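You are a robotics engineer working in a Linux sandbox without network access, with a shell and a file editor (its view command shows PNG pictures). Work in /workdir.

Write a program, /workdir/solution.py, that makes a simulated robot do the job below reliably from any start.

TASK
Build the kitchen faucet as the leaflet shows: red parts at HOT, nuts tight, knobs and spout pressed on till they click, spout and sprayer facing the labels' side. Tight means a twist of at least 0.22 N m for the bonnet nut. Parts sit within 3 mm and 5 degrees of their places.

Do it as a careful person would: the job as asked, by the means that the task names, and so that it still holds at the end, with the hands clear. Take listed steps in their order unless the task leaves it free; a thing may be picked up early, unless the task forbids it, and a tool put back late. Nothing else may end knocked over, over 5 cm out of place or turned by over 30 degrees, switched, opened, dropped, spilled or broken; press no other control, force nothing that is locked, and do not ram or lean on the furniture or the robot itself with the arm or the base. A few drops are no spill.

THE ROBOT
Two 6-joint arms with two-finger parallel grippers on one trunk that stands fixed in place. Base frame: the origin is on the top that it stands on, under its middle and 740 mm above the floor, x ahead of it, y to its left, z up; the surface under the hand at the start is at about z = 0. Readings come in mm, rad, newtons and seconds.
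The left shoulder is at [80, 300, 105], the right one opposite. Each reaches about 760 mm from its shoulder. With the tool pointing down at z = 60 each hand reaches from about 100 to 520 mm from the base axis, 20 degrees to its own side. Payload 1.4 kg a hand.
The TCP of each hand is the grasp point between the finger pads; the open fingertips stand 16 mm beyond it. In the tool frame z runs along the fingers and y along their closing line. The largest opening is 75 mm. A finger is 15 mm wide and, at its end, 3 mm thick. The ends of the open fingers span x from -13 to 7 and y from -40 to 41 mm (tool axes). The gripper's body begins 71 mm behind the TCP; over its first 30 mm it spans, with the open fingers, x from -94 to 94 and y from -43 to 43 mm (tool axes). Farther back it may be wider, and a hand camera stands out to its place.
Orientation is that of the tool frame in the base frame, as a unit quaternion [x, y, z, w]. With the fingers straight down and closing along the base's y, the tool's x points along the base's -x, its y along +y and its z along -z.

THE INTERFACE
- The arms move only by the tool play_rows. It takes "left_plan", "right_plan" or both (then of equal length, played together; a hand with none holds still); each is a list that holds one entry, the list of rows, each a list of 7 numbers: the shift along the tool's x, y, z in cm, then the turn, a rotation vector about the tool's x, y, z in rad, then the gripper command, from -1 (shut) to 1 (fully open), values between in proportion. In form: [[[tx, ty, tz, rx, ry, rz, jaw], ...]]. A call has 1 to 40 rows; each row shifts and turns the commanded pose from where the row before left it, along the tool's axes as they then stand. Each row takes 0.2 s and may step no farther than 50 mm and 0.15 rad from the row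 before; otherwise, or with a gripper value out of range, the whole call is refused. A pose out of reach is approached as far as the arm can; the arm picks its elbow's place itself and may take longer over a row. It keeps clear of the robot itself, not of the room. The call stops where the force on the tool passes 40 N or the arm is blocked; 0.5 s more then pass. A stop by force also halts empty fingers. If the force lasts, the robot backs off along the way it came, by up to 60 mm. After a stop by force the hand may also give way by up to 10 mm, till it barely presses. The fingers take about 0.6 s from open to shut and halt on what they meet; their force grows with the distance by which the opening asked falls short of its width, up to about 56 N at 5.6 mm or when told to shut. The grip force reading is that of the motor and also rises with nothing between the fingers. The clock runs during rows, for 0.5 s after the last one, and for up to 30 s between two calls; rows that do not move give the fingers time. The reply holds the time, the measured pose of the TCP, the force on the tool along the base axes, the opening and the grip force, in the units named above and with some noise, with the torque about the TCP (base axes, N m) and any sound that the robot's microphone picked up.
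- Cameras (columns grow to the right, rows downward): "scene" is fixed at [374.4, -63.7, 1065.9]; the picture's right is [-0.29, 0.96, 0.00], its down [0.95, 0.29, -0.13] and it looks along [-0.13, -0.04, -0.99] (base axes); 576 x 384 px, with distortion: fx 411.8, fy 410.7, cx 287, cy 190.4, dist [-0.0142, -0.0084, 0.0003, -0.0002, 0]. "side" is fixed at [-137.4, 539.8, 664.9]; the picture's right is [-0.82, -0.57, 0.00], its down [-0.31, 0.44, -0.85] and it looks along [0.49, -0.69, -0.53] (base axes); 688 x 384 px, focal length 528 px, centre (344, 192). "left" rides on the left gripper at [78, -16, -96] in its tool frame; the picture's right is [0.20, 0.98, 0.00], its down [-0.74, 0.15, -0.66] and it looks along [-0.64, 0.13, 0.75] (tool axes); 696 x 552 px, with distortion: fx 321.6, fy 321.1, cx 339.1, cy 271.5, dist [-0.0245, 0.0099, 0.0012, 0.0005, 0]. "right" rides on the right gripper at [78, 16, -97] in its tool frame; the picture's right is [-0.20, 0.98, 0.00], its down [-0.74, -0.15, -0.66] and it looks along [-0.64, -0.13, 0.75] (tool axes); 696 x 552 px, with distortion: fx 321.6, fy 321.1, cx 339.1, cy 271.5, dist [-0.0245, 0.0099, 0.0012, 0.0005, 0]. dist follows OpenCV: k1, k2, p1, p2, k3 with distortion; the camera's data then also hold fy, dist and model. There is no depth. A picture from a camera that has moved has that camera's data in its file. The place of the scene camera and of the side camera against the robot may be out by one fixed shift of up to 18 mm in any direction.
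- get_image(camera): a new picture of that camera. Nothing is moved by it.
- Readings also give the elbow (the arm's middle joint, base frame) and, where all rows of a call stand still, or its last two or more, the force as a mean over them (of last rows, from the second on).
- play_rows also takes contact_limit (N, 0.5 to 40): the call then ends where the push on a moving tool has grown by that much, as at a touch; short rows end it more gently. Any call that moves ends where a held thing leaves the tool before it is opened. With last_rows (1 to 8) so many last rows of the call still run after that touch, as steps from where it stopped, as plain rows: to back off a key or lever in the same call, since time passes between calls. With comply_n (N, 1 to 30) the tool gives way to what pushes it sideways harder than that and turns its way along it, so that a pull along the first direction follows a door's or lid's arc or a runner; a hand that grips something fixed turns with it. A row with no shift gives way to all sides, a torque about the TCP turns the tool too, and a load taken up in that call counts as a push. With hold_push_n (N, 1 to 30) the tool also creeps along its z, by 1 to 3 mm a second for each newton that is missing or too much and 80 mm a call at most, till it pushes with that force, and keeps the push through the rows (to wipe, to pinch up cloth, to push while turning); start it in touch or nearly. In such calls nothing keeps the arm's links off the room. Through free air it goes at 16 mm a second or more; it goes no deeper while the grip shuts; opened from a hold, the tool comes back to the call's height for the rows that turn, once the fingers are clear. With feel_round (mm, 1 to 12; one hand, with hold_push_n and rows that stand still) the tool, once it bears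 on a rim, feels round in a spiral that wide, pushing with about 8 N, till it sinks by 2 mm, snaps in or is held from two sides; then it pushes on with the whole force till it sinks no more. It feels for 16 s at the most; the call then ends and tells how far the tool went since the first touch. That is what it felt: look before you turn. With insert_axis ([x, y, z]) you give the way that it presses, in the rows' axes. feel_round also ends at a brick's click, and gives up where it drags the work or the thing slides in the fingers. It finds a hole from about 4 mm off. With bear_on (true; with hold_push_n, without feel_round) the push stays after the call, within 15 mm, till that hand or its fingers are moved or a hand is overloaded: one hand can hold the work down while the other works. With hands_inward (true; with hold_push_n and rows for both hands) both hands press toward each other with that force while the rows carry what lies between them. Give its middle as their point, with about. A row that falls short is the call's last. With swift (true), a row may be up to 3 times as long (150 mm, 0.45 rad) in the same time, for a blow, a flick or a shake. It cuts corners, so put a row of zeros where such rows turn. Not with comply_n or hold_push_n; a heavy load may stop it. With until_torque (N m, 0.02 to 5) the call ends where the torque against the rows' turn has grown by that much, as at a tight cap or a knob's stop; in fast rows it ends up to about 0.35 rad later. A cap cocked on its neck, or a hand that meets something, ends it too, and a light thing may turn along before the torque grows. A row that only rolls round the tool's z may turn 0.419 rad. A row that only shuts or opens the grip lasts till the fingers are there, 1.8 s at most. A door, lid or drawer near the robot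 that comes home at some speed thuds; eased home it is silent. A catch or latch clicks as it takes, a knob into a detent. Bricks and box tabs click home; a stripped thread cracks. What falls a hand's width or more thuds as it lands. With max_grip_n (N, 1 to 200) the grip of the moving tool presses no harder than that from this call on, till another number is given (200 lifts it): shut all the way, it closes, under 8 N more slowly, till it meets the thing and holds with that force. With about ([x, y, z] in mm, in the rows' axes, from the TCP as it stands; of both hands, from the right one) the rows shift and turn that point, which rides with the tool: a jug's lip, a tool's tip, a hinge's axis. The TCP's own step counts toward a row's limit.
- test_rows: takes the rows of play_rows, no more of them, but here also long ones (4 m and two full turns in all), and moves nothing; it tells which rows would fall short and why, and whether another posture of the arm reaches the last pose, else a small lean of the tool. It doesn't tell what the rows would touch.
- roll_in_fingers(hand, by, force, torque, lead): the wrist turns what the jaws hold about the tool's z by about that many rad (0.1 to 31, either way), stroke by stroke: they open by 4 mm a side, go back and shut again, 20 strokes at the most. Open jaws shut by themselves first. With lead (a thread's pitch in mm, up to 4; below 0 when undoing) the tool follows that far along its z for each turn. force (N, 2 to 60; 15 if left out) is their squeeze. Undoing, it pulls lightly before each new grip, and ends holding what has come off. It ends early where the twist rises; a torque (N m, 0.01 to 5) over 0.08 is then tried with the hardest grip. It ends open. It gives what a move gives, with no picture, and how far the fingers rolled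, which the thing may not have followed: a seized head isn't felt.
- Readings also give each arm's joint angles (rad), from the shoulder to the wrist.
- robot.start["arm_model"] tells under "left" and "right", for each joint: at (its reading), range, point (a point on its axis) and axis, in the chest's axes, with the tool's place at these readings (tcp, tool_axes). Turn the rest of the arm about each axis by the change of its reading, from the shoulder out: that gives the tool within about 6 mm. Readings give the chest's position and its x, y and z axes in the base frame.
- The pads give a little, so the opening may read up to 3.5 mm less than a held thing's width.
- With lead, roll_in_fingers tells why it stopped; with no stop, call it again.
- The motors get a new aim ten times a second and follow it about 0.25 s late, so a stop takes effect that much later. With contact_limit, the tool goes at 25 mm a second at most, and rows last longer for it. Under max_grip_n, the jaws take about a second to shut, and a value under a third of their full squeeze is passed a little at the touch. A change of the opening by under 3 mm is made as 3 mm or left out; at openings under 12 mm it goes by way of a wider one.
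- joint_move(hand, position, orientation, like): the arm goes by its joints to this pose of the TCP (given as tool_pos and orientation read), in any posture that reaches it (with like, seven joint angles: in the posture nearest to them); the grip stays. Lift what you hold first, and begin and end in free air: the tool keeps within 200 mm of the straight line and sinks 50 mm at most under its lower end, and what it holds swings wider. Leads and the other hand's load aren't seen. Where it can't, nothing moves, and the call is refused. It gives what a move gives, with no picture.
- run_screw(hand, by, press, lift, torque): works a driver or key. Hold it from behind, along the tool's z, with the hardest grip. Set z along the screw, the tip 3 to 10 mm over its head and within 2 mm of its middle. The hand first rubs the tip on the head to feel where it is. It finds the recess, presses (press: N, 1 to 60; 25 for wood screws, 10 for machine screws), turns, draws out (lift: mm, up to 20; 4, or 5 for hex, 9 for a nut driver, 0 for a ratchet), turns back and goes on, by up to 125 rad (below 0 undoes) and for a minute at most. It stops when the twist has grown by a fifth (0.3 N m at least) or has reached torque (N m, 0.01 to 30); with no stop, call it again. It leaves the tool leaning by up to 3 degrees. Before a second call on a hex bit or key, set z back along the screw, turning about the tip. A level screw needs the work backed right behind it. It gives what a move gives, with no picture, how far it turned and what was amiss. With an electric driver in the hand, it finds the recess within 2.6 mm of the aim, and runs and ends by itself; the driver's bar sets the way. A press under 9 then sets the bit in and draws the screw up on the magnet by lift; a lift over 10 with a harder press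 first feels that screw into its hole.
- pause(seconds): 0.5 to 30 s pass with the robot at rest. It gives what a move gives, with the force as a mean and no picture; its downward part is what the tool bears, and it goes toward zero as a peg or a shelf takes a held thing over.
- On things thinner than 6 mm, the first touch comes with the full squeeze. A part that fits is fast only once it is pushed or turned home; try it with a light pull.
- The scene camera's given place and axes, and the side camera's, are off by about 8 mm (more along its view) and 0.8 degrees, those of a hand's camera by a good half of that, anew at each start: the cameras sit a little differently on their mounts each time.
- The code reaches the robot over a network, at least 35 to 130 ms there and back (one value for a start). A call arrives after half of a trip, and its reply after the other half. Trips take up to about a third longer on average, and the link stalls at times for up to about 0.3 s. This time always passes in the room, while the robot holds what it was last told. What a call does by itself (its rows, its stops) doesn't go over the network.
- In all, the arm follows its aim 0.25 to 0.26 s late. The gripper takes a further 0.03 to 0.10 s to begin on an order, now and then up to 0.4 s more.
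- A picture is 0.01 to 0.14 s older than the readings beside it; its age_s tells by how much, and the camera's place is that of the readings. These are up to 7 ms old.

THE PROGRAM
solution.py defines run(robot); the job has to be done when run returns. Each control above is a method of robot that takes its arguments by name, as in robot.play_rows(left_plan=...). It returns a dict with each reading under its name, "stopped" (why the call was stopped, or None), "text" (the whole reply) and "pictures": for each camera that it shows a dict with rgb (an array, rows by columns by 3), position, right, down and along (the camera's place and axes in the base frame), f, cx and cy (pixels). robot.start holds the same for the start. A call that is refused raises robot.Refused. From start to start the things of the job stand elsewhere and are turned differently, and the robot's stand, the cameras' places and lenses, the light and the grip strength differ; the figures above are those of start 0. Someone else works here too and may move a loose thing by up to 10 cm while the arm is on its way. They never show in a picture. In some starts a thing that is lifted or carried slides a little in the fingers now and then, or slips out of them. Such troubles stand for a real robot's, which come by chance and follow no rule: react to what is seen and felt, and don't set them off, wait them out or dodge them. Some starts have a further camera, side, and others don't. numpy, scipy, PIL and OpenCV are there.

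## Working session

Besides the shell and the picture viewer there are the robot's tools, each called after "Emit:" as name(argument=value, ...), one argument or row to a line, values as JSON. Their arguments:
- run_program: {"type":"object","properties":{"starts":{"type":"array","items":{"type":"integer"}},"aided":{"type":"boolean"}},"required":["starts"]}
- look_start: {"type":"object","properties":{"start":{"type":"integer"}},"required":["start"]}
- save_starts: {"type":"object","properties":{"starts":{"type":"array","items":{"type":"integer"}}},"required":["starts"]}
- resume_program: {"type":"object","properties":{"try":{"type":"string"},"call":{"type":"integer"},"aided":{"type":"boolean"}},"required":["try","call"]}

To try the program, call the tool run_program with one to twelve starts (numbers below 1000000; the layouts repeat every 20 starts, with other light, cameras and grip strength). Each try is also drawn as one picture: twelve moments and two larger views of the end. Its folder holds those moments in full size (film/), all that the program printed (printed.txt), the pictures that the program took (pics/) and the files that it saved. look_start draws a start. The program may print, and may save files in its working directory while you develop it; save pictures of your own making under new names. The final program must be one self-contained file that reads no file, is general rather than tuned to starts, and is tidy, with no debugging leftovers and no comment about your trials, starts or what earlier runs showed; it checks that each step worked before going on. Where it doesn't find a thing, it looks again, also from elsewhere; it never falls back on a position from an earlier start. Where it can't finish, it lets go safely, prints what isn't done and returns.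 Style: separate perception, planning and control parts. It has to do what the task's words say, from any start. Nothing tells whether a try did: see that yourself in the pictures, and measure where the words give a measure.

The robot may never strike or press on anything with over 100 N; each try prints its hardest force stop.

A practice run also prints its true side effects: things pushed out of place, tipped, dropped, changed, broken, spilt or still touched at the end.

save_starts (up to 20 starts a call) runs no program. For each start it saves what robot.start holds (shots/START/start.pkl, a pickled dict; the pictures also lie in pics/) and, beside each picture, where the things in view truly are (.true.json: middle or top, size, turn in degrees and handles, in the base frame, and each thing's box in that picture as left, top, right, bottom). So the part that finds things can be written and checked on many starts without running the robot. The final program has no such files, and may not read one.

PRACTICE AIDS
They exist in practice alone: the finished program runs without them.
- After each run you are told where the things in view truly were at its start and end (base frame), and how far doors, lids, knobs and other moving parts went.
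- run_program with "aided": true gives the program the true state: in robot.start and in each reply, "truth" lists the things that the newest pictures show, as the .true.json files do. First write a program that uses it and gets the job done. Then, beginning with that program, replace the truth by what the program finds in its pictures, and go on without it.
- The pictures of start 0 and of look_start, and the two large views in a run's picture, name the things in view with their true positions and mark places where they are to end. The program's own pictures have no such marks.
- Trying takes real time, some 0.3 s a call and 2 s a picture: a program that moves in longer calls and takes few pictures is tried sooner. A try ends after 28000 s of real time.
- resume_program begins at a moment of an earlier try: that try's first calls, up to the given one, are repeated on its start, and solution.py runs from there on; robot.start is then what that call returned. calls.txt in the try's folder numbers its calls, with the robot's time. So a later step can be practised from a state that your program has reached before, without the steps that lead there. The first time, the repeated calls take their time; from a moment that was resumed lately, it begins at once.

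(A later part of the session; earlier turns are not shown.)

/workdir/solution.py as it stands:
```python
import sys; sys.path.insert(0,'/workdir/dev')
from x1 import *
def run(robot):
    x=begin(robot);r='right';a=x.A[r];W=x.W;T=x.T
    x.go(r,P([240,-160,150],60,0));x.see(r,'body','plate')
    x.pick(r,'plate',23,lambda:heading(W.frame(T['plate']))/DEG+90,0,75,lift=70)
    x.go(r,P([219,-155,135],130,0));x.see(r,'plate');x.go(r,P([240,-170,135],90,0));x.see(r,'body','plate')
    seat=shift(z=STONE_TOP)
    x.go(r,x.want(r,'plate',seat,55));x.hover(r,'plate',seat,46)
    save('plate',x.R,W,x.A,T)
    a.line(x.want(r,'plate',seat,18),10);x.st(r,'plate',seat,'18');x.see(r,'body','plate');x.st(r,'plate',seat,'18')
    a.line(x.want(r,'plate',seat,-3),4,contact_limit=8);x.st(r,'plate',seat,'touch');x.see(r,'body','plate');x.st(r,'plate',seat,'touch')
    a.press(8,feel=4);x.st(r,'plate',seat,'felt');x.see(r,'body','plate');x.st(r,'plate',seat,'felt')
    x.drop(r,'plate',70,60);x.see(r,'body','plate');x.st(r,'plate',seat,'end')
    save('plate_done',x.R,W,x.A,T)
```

View /workdir/tmp/a.png

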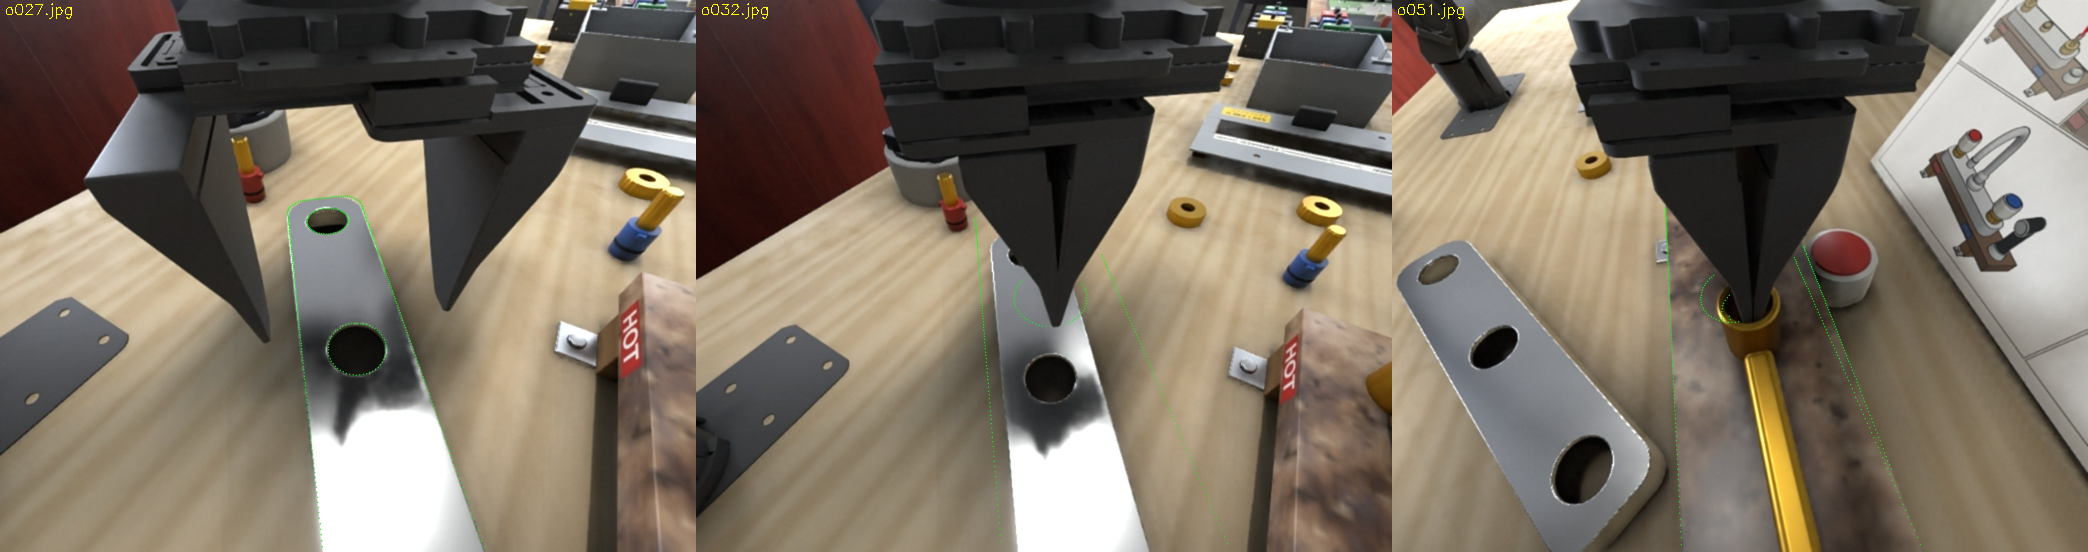

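```bash
cd /workdir && wc -l src/*.py dev/*.py && cat build.py
```

```text
    11 src/00_head.py
    92 src/10_geometry.py
   187 src/15_solids.py
    55 src/20_kit.py
   118 src/22_arm_model.py
   113 src/30_view.py
   128 src/32_belief.py
   199 src/34_world.py
    87 src/60_arm.py
    44 dev/ex.py
    39 dev/hx.py
    58 dev/kin.py
    26 dev/kit.py
   990 dev/lib.py
    86 dev/sfm.py
    37 dev/shapefit.py
    74 dev/shapefit2.py
    15 dev/tags.py
    20 dev/viz.py
    47 dev/x1.py
  2426 total
import glob,sys
src=''.join(open(f).read() for f in sorted(glob.glob('/workdir/src/*.py'))).rstrip()+'\n'
open('/workdir/dev/lib.py','w').write(src)
if len(sys.argv)>1 and sys.argv[1]=='final': open('/workdir/solution.py','w').write(src)
```

```bash
cd /workdir && cat src/00_head.py src/10_geometry.py src/15_solids.py src/20_kit.py
```

```text
"""Builds the kitchen faucet with a two-armed robot.

Sections: geometry, the models of the kit and the robot, perception, planning, control, the job.
Lengths are in mm and angles in rad; a pose is a 4 x 4 matrix.
"""
import cv2
import numpy as np
from scipy import ndimage
from scipy.linalg import block_diag
from scipy.spatial.transform import Rotation


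# ======================================================================================
# Geometry
# ======================================================================================

DEG = np.pi / 180
UP = np.array([0.0, 0.0, 1.0])


def pose(position=(0, 0, 0), rotation=None):
    out = np.eye(4)
    out[:3, 3] = position
    if rotation is not None:
        out[:3, :3] = rotation
    return out


def turn(vector):
    return cv2.Rodrigues(np.asarray(vector, float))[0]


def turn_vector(rotation):
    return Rotation.from_matrix(rotation).as_rotvec()


def shift(x=0.0, y=0.0, z=0.0):
    return pose((x, y, z))


def spin(x=0.0, y=0.0, z=0.0):
    return pose(rotation=turn((x, y, z)))


def nudge(vector):
    """The pose of a shift (three numbers) and a turn (three more)."""
    return pose(vector[:3], turn(vector[3:6]))


def nudged(frame, vector):
    """The frame shifted and turned about its own origin, along its parent's axes."""
    return pose(frame[:3, 3] + vector[:3], turn(vector[3:6]) @ frame[:3, :3])


def difference(a, b):
    """The vector v for which nudged(b, v) is a."""
    return np.r_[a[:3, 3] - b[:3, 3], turn_vector(a[:3, :3] @ b[:3, :3].T)]


def inverse(frame):
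    return pose(-frame[:3, :3].T @ frame[:3, 3], frame[:3, :3].T)


def carry(frame, points):
    return points @ frame[:3, :3].T + frame[:3, 3]


def unit(vectors):
    return vectors / np.maximum(np.linalg.norm(vectors, axis=-1, keepdims=True), 1e-9)


def wrap(angle, period=2 * np.pi):
    return (angle + period / 2) % period - period / 2


def heading(frame):
    return np.arctan2(frame[1, 0], frame[0, 0])


def tilt(frame):
    return np.arccos(np.clip(frame[2, 2], -1, 1))


def along(a, b, spacing):
    """Evenly spaced points between a and b, with their direction."""
    a, b = np.asarray(a, float), np.asarray(b, float)
    count = max(1, round(np.linalg.norm(b - a) / spacing))
    share = (np.arange(count)[:, None] + 0.5) / count
    return a + share * (b - a), np.tile(unit(b - a), (count, 1))


def lattice(axes):
    return np.stack(np.meshgrid(*axes, indexing="ij"), -1).reshape(-1, len(axes))


def sample(image, pixels):
    """Bilinear lookup at an array of (column, row) places."""
    flat = np.asarray(pixels, np.float32).reshape(-1, 2)
    count = len(flat)
    grid = np.resize(flat, (max(1, -(-count // 512)), 512, 2))
    values = cv2.remap(image, grid, None, cv2.INTER_LINEAR, borderMode=cv2.BORDER_REPLICATE)
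    return values.reshape((-1,) + image.shape[2:])[:count].reshape(pixels.shape[:-1] + image.shape[2:])


# ======================================================================================
# Solids: each gives its distance from points, points on its skin, and the edges seen from an eye
# ======================================================================================

def ring_of(radius, height, spacing, centre=(0.0, 0.0)):
    angles = np.linspace(0, 2 * np.pi, max(6, round(2 * np.pi * radius / spacing)), endpoint=False)
    outward = np.c_[np.cos(angles), np.sin(angles), 0 * angles]
    return radius * outward + [centre[0], centre[1], height], outward


def stacked(pairs):
    pairs = list(pairs) + [(np.zeros((0, 3)),) * 2]
    return np.vstack([p for p, _ in pairs]), np.vstack([d for _, d in pairs])


class Lathe:
    """A solid of revolution about z. The (radius, height) corners run outward along its bottom, then up."""
    CELL, RIM = 0.25, 8.0

    def __init__(self, corners, colour, frame=np.eye(4)):
        self.corners, self.colour, self.frame = np.array(corners, float), colour, frame
        self.sides = np.roll(self.corners, -1, 0) - self.corners
        self.facing = unit(self.sides[:, ::-1] * [1, -1])
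        self.on_axis = (self.corners[:, 0] == 0) & (self.sides[:, 0] == 0)
        self.low = np.array([0.0, self.corners[:, 1].min() - self.RIM])
        self.high = self.corners.max(0) + self.RIM
        self.field = None

    def signed_field(self):
        grid = np.stack(np.meshgrid(*[np.arange(a, b + self.CELL, self.CELL)
                                      for a, b in zip(self.low, self.high)]), -1)
        nearest, within = np.full(grid.shape[:2], np.inf), np.zeros(grid.shape[:2], bool)
        for corner, side in zip(self.corners[~self.on_axis], self.sides[~self.on_axis]):
            offset = grid - corner
            share = np.clip(offset @ side / (side @ side), 0, 1)
            nearest = np.minimum(nearest, np.linalg.norm(offset - share[..., None] * side, axis=2))
            if side[1]:
                level = offset[..., 1] / side[1]
                within ^= ((offset[..., 1] < 0) != (offset[..., 1] < side[1])) & (offset[..., 0] < level * side[0])
        return np.where(within, -nearest, nearest).astype(np.float32)

    def distance(self, points):
        if self.field is None:
            self.field = self.signed_field()
        place = np.stack([np.hypot(points[..., 0], points[..., 1]), points[..., 2]], -1)
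        held = np.clip(place, self.low, self.high)
        return sample(self.field, (held - self.low) / self.CELL) + np.linalg.norm(place - held, axis=-1)

    def skin(self, spacing):
        places = [along(c, c + s, spacing)[0] for c, s in zip(self.corners[~self.on_axis], self.sides[~self.on_axis])]
        return np.vstack([ring_of(r, z, spacing)[0] for r, z in np.vstack(places)])

    def edges(self, eye, spacing):
        found, reach, bearing = [], np.hypot(eye[0], eye[1]) + 1e-6, np.arctan2(eye[1], eye[0])
        for k, (radius, height) in enumerate(self.corners):
            before, after = self.facing[k - 1], self.facing[k]
            if radius > 0:
                points, outward = ring_of(radius, height, spacing)
                sight = np.c_[np.sum((eye - points) * outward, 1), eye[2] - points[:, 2]]
                a, b = sight @ before > 0, sight @ after > 0
                convex = before[0] * after[1] - before[1] * after[0] > 0
                keep = (a != b) & convex | (a & b) & (before @ after < 0.6)
                found.append((points[keep], np.cross(UP, outward[keep])))
            if after[0] > 0.2:
                cosine = (radius - after[1] * (eye[2] - height) / after[0]) / reach
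                for sign in (-1, 1) if abs(cosine) < 1 else ():
                    angle = bearing + sign * np.arccos(cosine)
                    ends = [(r * np.cos(angle), r * np.sin(angle), z)
                            for r, z in (self.corners[k], self.corners[k] + self.sides[k])]
                    found.append(along(*ends, spacing))
        return stacked(found)


class Slab:
    """A box between two heights, with rounded upright corners and round holes (x, y, radius)."""
    SIGNS = np.array([[1, 1], [-1, 1], [-1, -1], [1, -1]])

    def __init__(self, x, y, z, colour, rounding=0.0, holes=(), frame=np.eye(4)):
        self.middle, self.half = np.mean([x, y, z], 1), np.ptp([x, y, z], axis=1) / 2
        self.z, self.colour, self.rounding, self.holes, self.frame = z, colour, rounding, holes, frame

    def distance(self, points):
        over = np.abs(points - self.middle) - self.half
        flat = over[..., :2] + self.rounding
        side = np.linalg.norm(np.maximum(flat, 0), axis=-1) + np.minimum(flat.max(-1), 0) - self.rounding
        for x, y, radius in self.holes:
            side = np.maximum(side, radius - np.hypot(points[..., 0] - x, points[..., 1] - y))
        both = np.stack([side, over[..., 2]], -1)
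        return np.linalg.norm(np.maximum(both, 0), axis=-1) + np.minimum(both.max(-1), 0)

    def cores(self, height):
        return np.c_[self.middle[:2] + self.SIGNS * (self.half[:2] - self.rounding), [height] * 4]

    def border(self, height, spacing):
        cores, found = self.cores(height), []
        for k, outward in enumerate(np.array([[0, 1, 0], [-1, 0, 0], [0, -1, 0], [1, 0, 0.0]])):
            found.append(along(*(cores[[k, (k + 1) % 4]] + self.rounding * outward), spacing))
            if self.rounding:
                points, outward = ring_of(self.rounding, height, spacing, cores[k])
                keep = np.all(outward[:, :2] * self.SIGNS[k] > 0, 1)
                found.append((points[keep], np.cross(UP, outward[keep])))
        return stacked(found)

    def skin(self, spacing):
        axes = [np.linspace(m - h, m + h, max(2, round(2 * h / spacing) + 1)) for m, h in zip(self.middle, self.half)]
        grid = np.stack(np.meshgrid(*axes), -1).reshape(-1, 3)
        return grid[np.abs(self.distance(grid)) < 0.01]

    def edges(self, eye, spacing):
        found = [self.border(height, spacing) for height in self.z]
        if not self.rounding:
            found += [along(low, high, spacing) for low, high in zip(*map(self.cores, self.z))]
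        for x, y, radius in self.holes:
            points, outward = ring_of(radius, self.z[int(eye[2] > self.middle[2])], spacing, (x, y))
            found.append((points, np.cross(UP, outward)))
        return stacked(found)


class Tube:
    """A round tube along a line of points."""

    def __init__(self, line, radius, colour, frame=np.eye(4)):
        self.line, self.radius, self.colour, self.frame = np.array(line, float), radius, colour, frame

    def distance(self, points):
        nearest = np.full(points.shape[:-1], np.inf)
        for a, b in zip(self.line, self.line[1:]):
            share = np.clip((points - a) @ (b - a) / np.sum((b - a) ** 2), 0, 1)
            nearest = np.minimum(nearest, np.linalg.norm(points - a - share[..., None] * (b - a), axis=-1))
        return nearest - self.radius

    def core(self, spacing):
        return stacked(along(a, b, spacing) for a, b in zip(self.line, self.line[1:]))

    def skin(self, spacing):
        middles, directions = self.core(spacing)
        across = unit(np.cross(directions, [0.3, 1.0, 0.1]))
        return np.vstack([middles + self.radius * (c * across + s * np.cross(directions, across))
                          for c, s, _ in ring_of(self.radius, 0, spacing)[1]])

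    def edges(self, eye, spacing):
        middles, directions = self.core(spacing)
        sight = eye - middles
        sight -= np.sum(sight * directions, 1, keepdims=True) * directions
        cosine = np.minimum(self.radius / np.linalg.norm(sight, axis=1, keepdims=True), 1)
        across = unit(np.cross(directions, sight)) * np.sqrt(1 - cosine ** 2)
        return stacked((middles + self.radius * (cosine * unit(sight) + sign * across), directions) for sign in (-1, 1))


class Shape:
    """A rigid thing made of solids; those without a colour only stand in the way and show no edges."""
    STEPS = np.r_[0.0, 0.6, 1.2, 2.0, np.geomspace(3, 200, 36)]

    def __init__(self, *solids):
        self.solids = solids
        self.inward = [inverse(s.frame) for s in solids]
        points = self.skin(6.0)
        self.middle = (points.min(0) + points.max(0)) / 2
        self.radius = np.linalg.norm(points - self.middle, axis=1).max() + 3
        self.box = points.min(0) - 3, points.max(0) + 3

    def skin(self, spacing, colour=None):
        return np.vstack([carry(s.frame, s.skin(spacing)) for s in self.solids if colour in (None, s.colour)])

    def distance(self, points, limit=20.0):
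        """The signed distance of each point, or the limit where it is farther."""
        out = np.full(points.shape[:-1], float(limit))
        near = np.all((points > self.box[0] - limit) & (points < self.box[1] + limit), axis=-1)
        if near.any():
            out[near] = np.min([s.distance(carry(inward, points[near]))
                                for s, inward in zip(self.solids, self.inward)] + [out[near]], 0)
        return out

    def hides(self, points, eye, margin=-0.2):
        """Whether the shape stands between each point and the eye."""
        sight = eye - points
        steps = np.minimum(self.STEPS[:, None], np.linalg.norm(sight, axis=1))
        return (self.distance(points + steps[..., None] * unit(sight), max(margin, 0) + 1) < margin).any(0)

    def edges(self, eye, spacing):
        found = [(s.frame, s.edges(carry(inward, eye), spacing))
                 for s, inward in zip(self.solids, self.inward) if s.colour]
        points, directions = stacked((carry(f, p), d @ f[:3, :3].T) for f, (p, d) in found)
        keep = ~self.hides(points, eye)
        return points[keep], directions[keep]



# ======================================================================================
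# The kit. The body's frame lies on the table under the middle socket; +y is HOT, the labels face -x.
# ======================================================================================

STONE_TOP, PLATE_TOP, SOCKET_TOP, GUIDE_TOP = 43.7, 68.2, 78.0, 58.0
VALVE_Y = {"red": 101.6, "blue": -101.6}
GUIDE_Y = -172.1


def socket(y):
    return Lathe([(0, STONE_TOP), (13.3, STONE_TOP), (13.3, 77.2), (12.5, SOCKET_TOP), (11, SOCKET_TOP), (10.2, 77.2),
                  (10.2, 52), (0, 52)], "brass", shift(y=y))


def cartridge(colour):
    return Shape(Lathe([(0, 0), (9.8, 0), (9.8, 25.5), (0, 25.5)], colour),
                 Slab((-1.9, 1.9), (-12.7, 12.7), (21, 25.3), colour),
                 Lathe([(0, 25.4), (5.9, 25.4), (5.9, 51.8), (4.8, 53.3), (0, 53.3)], "brass"))


def knob(colour):
    return Shape(Lathe([(6, 0), (19.9, 0), (23.6, 5.9), (23.8, 27.2), (22.5, 32.9), (18.9, 33.2), (0, 33.2), (0, 24),
                        (6, 24)], "white"),
                 Lathe([(0, 33), (18.9, 33), (18.8, 33.9), (0, 35.5)], colour))


def gooseneck():
    angles = np.linspace(0, np.pi, 19)
    arc = np.c_[60 * (np.cos(angles) - 1), 0 * angles, 118 + 60 * np.sin(angles)]
    return Tube(np.vstack([[0, 0, 51], arc, [-120, 0, 114]]), 9.4, "chrome")


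BODY = Shape(Slab((-42, 42), (-205, 140), (24.4, STONE_TOP), "stone"),
             socket(0), *map(socket, VALVE_Y.values()),
             Lathe([(11, STONE_TOP), (20.9, STONE_TOP), (17, GUIDE_TOP), (13.4, GUIDE_TOP), (11, 54)], "chrome",
                   shift(y=GUIDE_Y)),
             *[Slab((-42.1, -41), (y - 20, y + 20), (26.7, 40.9), colour) for colour, y in VALVE_Y.items()],
             Slab((-6.5, 6.5), (-90, 90), (STONE_TOP, 56), None),
             *[Slab((-40, 40), (y - 15, y + 15), (0, 24.4), None) for y in (-135, 115)],
             *[Slab((-62, 62), (y - 12, y + 12), (0, 5), None) for y in (-135, 115)])
PLATE = Shape(Slab((-26.8, 26.8), (-129, 129), (0, 24.4), "chrome", 14, [(0, y, 14.3) for y in (-101.6, 0, 101.6)]))
NUT = Shape(Lathe([(13.5, 0), (17.2, 0), (17.2, 11), (16.9, 11.5), (6.6, 11.5), (6.6, 9), (13.5, 9)], "brass"))
RING = Shape(Lathe([(14.1, 0), (21.6, 0), (22, 8.3), (17.9, 14.6), (14.1, 14.6)], "chrome"))
SPOUT = Shape(Lathe([(0, 0), (9.8, 0), (9.8, 24.5), (0, 24.5)], "brass"),
              Lathe([(0, 24.5), (13.2, 24.5), (13.2, 43.7), (9.7, 50.5), (0, 50.5)], "chrome"), gooseneck(),
              Lathe([(0, 103), (11, 103), (11, 118), (0, 118)], "chrome", shift(x=-120)))
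SPRAYER = Shape(Lathe([(0, 0), (10.1, 0), (10.1, 28.4), (15, 28.4), (15, 33.9), (13.2, 39.8), (14.5, 101), (0, 101)],
                      "black"),
                Lathe([(0, -27.4), (16.7, -27.4), (12.5, 12.5), (0, 12.5)], "black",
                      shift(z=104.2) @ spin(y=79 * DEG)),
                Slab((15, 18.2), (-4.9, 4.9), (61.3, 104.7), "chrome"))
HOLDER_HOLE = 55.0
HOLDER = Shape(Slab((-35, 35), (-85, 85), (0, 29.5), "wood", 0, [(0, y, 11.2) for y in (-HOLDER_HOLE, HOLDER_HOLE)]))
```

```bash
cd /workdir && cat src/22_arm_model.py src/30_view.py src/32_belief.py
```

```text
# ======================================================================================
# The robot's arms and grippers
# ======================================================================================

HANDS = ("left", "right")
SIDE = {"left": 1.0, "right": -1.0}
FULL_GAP = 75.0
UPPER_ARM, FOREARM, FOREARM_BEND = 264.0, np.hypot(245.0, 60.0), np.arctan2(60.0, 245.0)
WRIST_LINK, WRIST_IN_TOOL = 74.0, np.array([-44.0, 0.0, -166.3])
GRIPPER_MIDDLE = np.array([-44.0, 0.0, -110.0])
JOINT_LOW = np.array([-2.58, -1.536, 0.035, -1.536, 0.035, -2.059])
JOINT_HIGH = np.array([2.58, 2.059, 3.054, 1.536, 3.107, 2.059])
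POINTING_DOWN = np.diag([-1.0, 1.0, -1.0])


def aim(yaw, pitch=0.0):
    """The tool's rotation with the fingers down, leaning by pitch toward the heading yaw, closing level."""
    return turn((0, 0, yaw)) @ turn((0, -pitch, 0)) @ POINTING_DOWN


def about_axis(axis, angles):
    out = np.zeros(np.shape(angles) + (3, 3))
    i, j = (axis + 1) % 3, (axis + 2) % 3
    out[..., axis, axis] = 1
    out[..., i, i] = out[..., j, j] = np.cos(angles)
    out[..., j, i], out[..., i, j] = np.sin(angles), -np.sin(angles)
    return out


def links(hand, joints):
    """Shoulder, elbow and the two wrist points, and the tool's pose, for one or many sets of joint angles."""
    swing, shoulder, elbow, pitch, yaw, roll = np.moveaxis(joints, -1, 0)
    lean = np.pi - shoulder - elbow - pitch
    outward = np.stack([np.cos(swing), np.sin(swing), 0 * swing], -1)
    points = [np.array([60.0, 300.0 * SIDE[hand], 105.0]) + 20 * outward]
    for length, angle in ((UPPER_ARM, shoulder), (FOREARM, shoulder + elbow - FOREARM_BEND), (WRIST_LINK, np.pi - lean)):
        points.append(points[-1] + length * (np.sin(angle)[..., None] * outward + np.cos(angle)[..., None] * UP))
    tool = np.zeros(np.shape(swing) + (4, 4))
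    tool[..., :3, :3] = (about_axis(2, swing) @ about_axis(1, -lean) @ about_axis(0, np.pi / 2 - yaw)
                         @ POINTING_DOWN @ about_axis(2, roll))
    tool[..., :3, 3], tool[..., 3, 3] = points[-1] - tool[..., :3, :3] @ WRIST_IN_TOOL, 1
    return np.stack(points, -2), tool


def tool_pose(hand, joints):
    return links(hand, joints)[1]


def joints_for(hand, tool):
    """The joint angles, elbow up, for one or many poses of the tool; not a number where out of reach."""
    wrist = tool[..., :3, 3] + tool[..., :3, :3] @ WRIST_IN_TOOL - [60.0, 300.0 * SIDE[hand], 105.0]
    swing = np.arctan2(wrist[..., 1], wrist[..., 0])
    local = about_axis(2, -swing) @ tool[..., :3, :3]
    x, z = local[..., 0], local[..., 2]
    lean = np.arctan2(z[..., 0], -z[..., 2])
    out = np.hypot(wrist[..., 0], wrist[..., 1]) - 20 - WRIST_LINK * np.sin(lean)
    up = wrist[..., 2] + WRIST_LINK * np.cos(lean)
    span = np.hypot(out, up)
    cosine = (UPPER_ARM ** 2 + span ** 2 - FOREARM ** 2) / (2 * UPPER_ARM * span)
    shoulder = np.arctan2(out, up) - np.arccos(np.where(np.abs(cosine) <= 1, cosine, np.nan))
    forearm = np.arctan2(out - UPPER_ARM * np.sin(shoulder), up - UPPER_ARM * np.cos(shoulder)) % (2 * np.pi) + FOREARM_BEND
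    rest = -np.stack([np.cos(lean), 0 * lean, np.sin(lean)], -1)
    roll = np.arctan2(np.sum(np.cross(rest, x) * z, -1), np.sum(rest * x, -1))
    return np.stack([swing, shoulder, forearm - shoulder, np.pi - forearm - lean,
                     np.arccos(np.clip(z[..., 1], -1, 1)), roll], -1)


def joint_room(joints):
    """How far the nearest joint is from its end."""
    return np.nan_to_num(np.minimum(joints - JOINT_LOW, JOINT_HIGH - joints).min(-1), nan=-1.0)


def levers(hand, joints):
    """How strongly the gripper's weight turns each joint, 1 being a lever of 300 mm."""
    tools = tool_pose(hand, joints + np.vstack([np.zeros(6), 1e-3 * np.eye(6)]))
    heights = tools[:, 2, :3] @ GRIPPER_MIDDLE + tools[:, 2, 3]
    return (heights[0] - heights[1:]) / 0.3


def mirrored(hand, points):
    """Points of the right gripper, placed on the given one; the left is its mirror image."""
    return np.asarray(points, float) * [1, -SIDE[hand], 1]


def camera_mount(hand):
    """Where the hand's camera is meant to sit on the tool."""
    axes = mirrored(hand, [(-0.203, 0.979, 0), (-0.739, -0.1535, -0.656), (-0.642, -0.133, 0.755)])
    u, _, v = np.linalg.svd(axes.T * [-SIDE[hand], 1, 1])
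    return pose(mirrored(hand, (78, 17, -96)), u @ v)


CAMERA_MOUNT = {hand: camera_mount(hand) for hand in HANDS}


def finger_edges(hand, gap):
    """The fingers' straight edges that the hand's own camera sees against the background."""
    lines = [[(6, gap / 2 + 24.9, -61.8), (-45, gap / 2 + 24.9, -61.8)]]
    for side in (-1, 1):
        pad = [(6, 0, 15.7), (-7.8, 0, 15.1), (-39, 0, -29.1)]
        back = [(6, 2.3, 15.7), (6, 7.3, -12.1), (6, 22, -46.7)]
        for corners in (pad, back):
            corners = (np.array(corners) + [0, gap / 2, 0]) * [1, side, 1]
            lines += zip(corners, corners[1:])
    ends = mirrored(hand, lines)
    return stacked(along(0.85 * a + 0.15 * b, 0.15 * a + 0.85 * b, 2.0) for a, b in ends)


def gripper_pieces(hand, gap):
    """The corners of the convex pieces of a gripper, in the tool's frame."""
    levels = [(15.7, -7.8, 2.3), (-12.1, -27, 7.3), (-34, -43, 17), (-47, -60, 22), (-61, -96, 25), (-68, -96, 25)]
    pieces = [[(x, side * (gap / 2 + y), z) for z, back, thickness in pair for x in (6, back) for y in (0, thickness)]
              for side in (-1, 1) for pair in zip(levels, levels[1:])]
    for xs, ys, zs in (((6, -30), (-gap / 2, 30 - gap / 2), (-61, -70)), ((-2, -92), (-46, 46), (-66, -88)),
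                       ((-10, -100), (-32, 32), (-88, -118))):
        pieces.append([(x, y, z) for x in xs for y in ys for z in zs])
    return [mirrored(hand, piece) for piece in pieces]


# ======================================================================================
# Perception: pictures and the fitting of outlines
# ======================================================================================

CONTRAST = np.array([[0.33, 0.34, 0.33], [1.1, -1.1, 0.0], [0.45, 0.45, -0.9]], np.float32)


def stated_pose(picture):
    u, _, v = np.linalg.svd(np.array([picture["right"], picture["down"], picture["along"]], float).T)
    return pose(picture["position"], u @ v)


def ramp(values, start, end):
    return np.clip((values - start) / (end - start), 0, 1)


def tints(rgb):
    """For each pixel the logarithms of red over green, of green over blue, and of green."""
    red, green, blue = np.moveaxis(np.log(rgb + 8), -1, 0)
    return np.stack([red - green, green - blue, green], -1)


def colour_maps(tint):
    """How much each pixel looks like each of the kit's colours, from its tint relative to the table's."""
    u, v, light = np.moveaxis(tint, -1, 0)
    red, blue = ramp(u - np.maximum(v, 0), 0.2, 0.45), ramp(-u - v, 0.55, 0.85)
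    grey = ramp(-u - v, 0.12, 0.26) * (1 - blue)
    return {"red": red, "blue": blue, "grey": grey, "brass": ramp(v - np.maximum(u - 0.2, 0), 0.2, 0.42),
            "black": grey * ramp(light, -0.4, -0.8), "white": grey * ramp(light, -0.7, -0.2),
            "wood": ramp(np.hypot(u - 0.14, v - 0.14), 0.14, 0.07), "stone": ramp(u - v, 0.03, 0.09) * (1 - red) * (1 - blue),
            "table": ramp(np.hypot(u, v), 0.09, 0.04) * ramp(light, -1.3, -0.9)}


class View:
    """One picture, with the pose of its camera."""

    def __init__(self, name, picture, camera):
        self.name, self.camera = name, camera
        self.rgb = cv2.GaussianBlur(picture["rgb"].astype(np.float32), (0, 0), 0.6)
        self.size = np.array(self.rgb.shape[1::-1])
        self.clear = np.pad(np.ones(self.size[::-1] - 8, np.uint8), 4)
        self.colours, self.blurred = {}, {}
        self.focal = np.array([picture["f"], picture.get("fy", picture["f"])], float)
        self.centre = np.array([picture["cx"], picture["cy"]], float)
        self.distortion = np.array(picture.get("dist", np.zeros(5)), float)

    def pixels(self, local):
        """Where points given in the camera's frame show in the picture."""
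        xy = np.clip(local[..., :2] / np.maximum(local[..., 2:], 5.0), -2, 2)
        x, y = xy[..., 0], xy[..., 1]
        k1, k2, p1, p2, _ = self.distortion
        r2 = x * x + y * y
        gain = 1 + r2 * (k1 + k2 * r2)
        bent = np.stack([x * gain + 2 * p1 * x * y + p2 * (r2 + 2 * x * x),
                         y * gain + 2 * p2 * x * y + p1 * (r2 + 2 * y * y)], -1)
        return bent * self.focal + self.centre

    def project(self, points):
        return self.pixels(carry(inverse(self.camera), points))

    def rays(self, pixels):
        matrix = np.array([[self.focal[0], 0, self.centre[0]], [0, self.focal[1], self.centre[1]], [0, 0, 1]])
        xy = cv2.undistortPoints(np.asarray(pixels, float).reshape(-1, 1, 2), matrix, self.distortion)[:, 0]
        return np.c_[xy, np.ones(len(xy))] @ self.camera[:3, :3].T

    def on_level(self, pixels, height):
        """Where the pixels' rays meet a level plane."""
        rays, eye = self.rays(pixels), self.camera[:3, 3]
        return eye + rays * ((height - eye[2]) / np.minimum(rays[:, 2], -1e-3))[:, None]

    def cover(self, local, margin):
        """Marks as hidden what lies behind the convex body with these corners, given in the camera's frame."""
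        if np.all(local[:, 2] > 5):
            hull = cv2.convexHull(np.round(self.pixels(local)).astype(np.int32))
            cv2.fillConvexPoly(self.clear, hull, 0)
            cv2.polylines(self.clear, [hull], True, 0, 2 * margin)

    def shows(self, pixels):
        return sample(self.clear, pixels) > 0

    def likeness(self, colour, pixels, blur):
        key = colour, max(1, round(blur / 2))
        if key not in self.blurred:
            self.blurred[key] = cv2.GaussianBlur(self.colours[colour], (0, 0), key[1])
        return np.where(self.shows(pixels), sample(self.blurred[key], pixels), 0.3)

    def normals(self, local, directions):
        step = unit(self.pixels(local + 0.2 * directions) - self.pixels(local))
        return np.stack([-step[..., 1], step[..., 0]], -1)

    def edges(self, pixels, normals, window):
        """For each pixel the likeliest edge along its normal: the offset to it and its contrast."""
        steps = np.arange(-window - 1.5, window + 1.51, 0.5)
        sideways = normals[:, None, None, ::-1] * [1, -1] * np.array([-1.0, 0.0, 1.0])[:, None]
        places = pixels[:, None, None] + steps[:, None, None] * normals[:, None, None] + sideways
        profile = sample(self.rgb, places).mean(2) @ CONTRAST.T
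        slope = np.linalg.norm(profile[:, 2:] - profile[:, :-2], axis=2)
        level = profile[:, :, 0].mean(1, keepdims=True) + 15
        left, middle, right = slope[:, :-2], slope[:, 1:-1], slope[:, 2:]
        peak = (middle > left) & (middle >= right)
        merit = peak * np.sqrt(middle) * np.exp(-0.5 * (steps[2:-2] / window) ** 2 * 2)
        at = np.arange(len(pixels)), merit.argmax(1)
        bend = np.minimum(left[at] - 2 * middle[at] + right[at], -1e-6)
        offset = steps[2:-2][at[1]] + 0.25 * np.clip((left[at] - right[at]) / bend, -1, 1)
        return offset, peak[at] * middle[at] / level[:, 0]

    def contrast(self, pixels, normals, reach):
        """How strongly the picture changes across each pixel's normal, from 0 to 1."""
        a = sample(self.rgb, pixels + reach * normals) @ CONTRAST.T
        b = sample(self.rgb, pixels - reach * normals) @ CONTRAST.T
        change = np.linalg.norm(a - b, axis=-1) / (0.5 * (a[..., 0] + b[..., 0]) + 15)
        return np.where(self.shows(pixels), change / (change + 0.15), 0.25)


class Outline:
    """The edges that a thing shows in a view, and how they move with a filter's unknowns."""

    def __init__(self, view, points, directions, to_camera, unknowns, columns):
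        self.view, self.points, self.directions, self.to_camera = view, points, directions, to_camera
        self.gains, frame = np.zeros((6, len(unknowns))), to_camera(unknowns)
        for column in columns:
            step = 1e-4 * (np.arange(len(unknowns)) == column)
            self.gains[:, column] = difference(to_camera(unknowns + step), frame) / 1e-4

    def place(self, unknowns, points=None):
        """The points' pixels, and how these move with a nudge of the thing in the camera's frame."""
        frame = self.to_camera(unknowns)
        local = carry(frame, self.points if points is None else points)
        depth = np.maximum(local[:, 2], 5.0)[:, None, None]
        slopes = np.concatenate([np.broadcast_to(np.eye(2), (len(local), 2, 2)), -local[:, :2, None] / depth], 2)
        slopes = slopes * self.view.focal[:, None] / depth
        return self.view.pixels(local), np.concatenate([slopes, np.cross((local - frame[:3, 3])[:, None], slopes)], 2)

    def normals(self, unknowns):
        frame = self.to_camera(unknowns)
        return self.view.normals(carry(frame, self.points), self.directions @ frame[:3, :3].T)

    def match(self, unknowns, window):
        """For each point: how far its edge lies off, how a nudge changes that, and how far to trust it."""
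        (pixels, slopes), normals = self.place(unknowns), self.normals(unknowns)
        offsets, contrast = self.view.edges(pixels, normals, window)
        trust = contrast ** 2 / (contrast ** 2 + 0.04 ** 2) * self.view.shows(pixels)
        return offsets, np.einsum("ni,nij->nj", normals, slopes), trust

    def likeness(self, unknowns, spots):
        """How well the picture's colours agree with the thing's coloured spots."""
        shares = [self.view.likeness(colour, self.place(unknowns, points)[0], 1).mean() for colour, points in spots.items()]
        return np.mean(shares) if shares else 0.0

    def support(self, unknowns):
        """The share of the points that have an edge right where they show."""
        offsets, _, trust = self.match(unknowns, 2)
        return np.sum(trust * (np.abs(offsets) < 0.9)) / max(self.view.shows(self.place(unknowns)[0]).sum(), 8)


class Belief:
    """A Kalman filter over named groups of unknowns."""
    PIXEL_NOISE = 1.5

    def __init__(self):
        self.slots, self.mean, self.covariance = {}, np.zeros(0), np.zeros((0, 0))

    def restart(self, key, spread, mean=0.0):
        if key not in self.slots:
            self.slots[key] = slice(len(self.mean), len(self.mean) + len(spread))
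            self.mean, self.covariance = np.pad(self.mean, (0, len(spread))), np.pad(self.covariance, (0, len(spread)))
        self.loosen(key, spread, keep=0.0)
        self.mean[self.slots[key]] = mean

    def loosen(self, key, spread, keep=1.0):
        """Keeps a share of a group's values and adds doubt to them."""
        slot, keep = self.slots[key], np.broadcast_to(keep, np.shape(spread))
        self.mean[slot] *= keep
        self.covariance[slot] *= keep[:, None]
        self.covariance[:, slot] *= keep
        self.covariance[slot, slot] += np.diag(np.square(spread))

    def columns(self, keys):
        return [k for key in keys for k in range(len(self.mean))[self.slots[key]]]

    def fit(self, outlines, windows, start=None):
        """The mean and covariance that the outlines' edges lead to; nothing is changed yet."""
        gains = np.vstack([outline.gains for outline in outlines])
        cross = self.covariance @ gains.T
        spread, unknowns = gains @ cross, self.mean if start is None else start
        for window in windows:
            matches = [outline.match(unknowns, window) for outline in outlines]
            offsets, trust = (np.concatenate([match[k] for match in matches]) for k in (0, 2))
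            slopes = block_diag(*[match[1] for match in matches])
            wanted = offsets + slopes @ gains @ (unknowns - self.mean)
            for scale in np.maximum(window * np.array([0.6, 0.4, 0.3, 0.2, 0.2]), 0.5):
                misses = wanted - slopes @ (gains @ (unknowns - self.mean))
                weighted = slopes.T * trust / (1 + (misses / scale) ** 2) ** 2 / self.PIXEL_NOISE ** 2
                told = weighted @ slopes
                share = np.linalg.inv(np.eye(len(told)) + told @ spread)
                unknowns = self.mean + cross @ share @ weighted @ wanted
        covariance = self.covariance - cross @ share @ told @ cross.T
        return unknowns, (covariance + covariance.T) / 2

    def guesses(self, outline, spots, count):
        """Searches the range of doubt, coarse to fine, for where the outline and its coloured spots fit best."""
        cross = self.covariance @ outline.gains.T
        sizes, axes = np.linalg.eigh(outline.gains @ cross)
        sizes = np.maximum(sizes, 1e-12)
        few = np.linspace(0, len(outline.points) - 1, min(len(outline.points), 120)).astype(int)
        pixels, slopes = (a[few] for a in outline.place(self.mean))
        normals, root = outline.normals(self.mean)[few], axes * np.sqrt(sizes)
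        _, reach, modes = np.linalg.svd(slopes.reshape(-1, 6) @ root / np.sqrt(len(few)), full_matrices=False)
        nudges = root @ modes.T
        spots = {colour: outline.place(self.mean, points) for colour, points in spots.items()}

        def merits(cells, step):
            total = outline.view.contrast(pixels + np.einsum("nij,cj->cni", slopes @ nudges, cells), normals, step).mean(1)
            for colour, (places, moves) in spots.items():
                places = places + np.einsum("nij,cj->cni", moves @ nudges, cells)
                total += outline.view.likeness(colour, places, step).mean(1) / len(spots)
            return total - 0.004 * np.sum(cells ** 2, 1)

        step = 1.5
        while np.prod(2 * np.floor(3.2 * reach / step) + 1) > 6000:
            step *= 1.25
        cells = lattice([np.arange(-n, n + 1) for n in np.floor(3.2 * reach / step)]) * step / reach
        cells = cells[np.linalg.norm(cells, axis=1) < 4]
        while True:
            cells = spread_out(cells, merits(cells, step), step / reach, 3 * count)
            if step < 2:
                break
            step /= 2
            around = lattice([(-1, 0, 1) if 2.5 * r > step else (0,) for r in reach]) * step / reach
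            cells = (cells[:, None] + around[np.count_nonzero(around, axis=1) <= 3]).reshape(-1, 6)
        return [self.mean + cross @ (axes / sizes) @ axes.T @ nudges @ cell for cell in cells[:count]]


def spread_out(cells, merits, apart, count):
    """The best cells, none of them a close neighbour of a better one."""
    chosen, merits = [], merits.copy()
    while len(chosen) < count and np.isfinite(merits.max()):
        chosen.append(cells[merits.argmax()])
        merits[np.all(np.abs(cells - chosen[-1]) < 1.01 * apart, 1)] = -np.inf
    return np.array(chosen)
```

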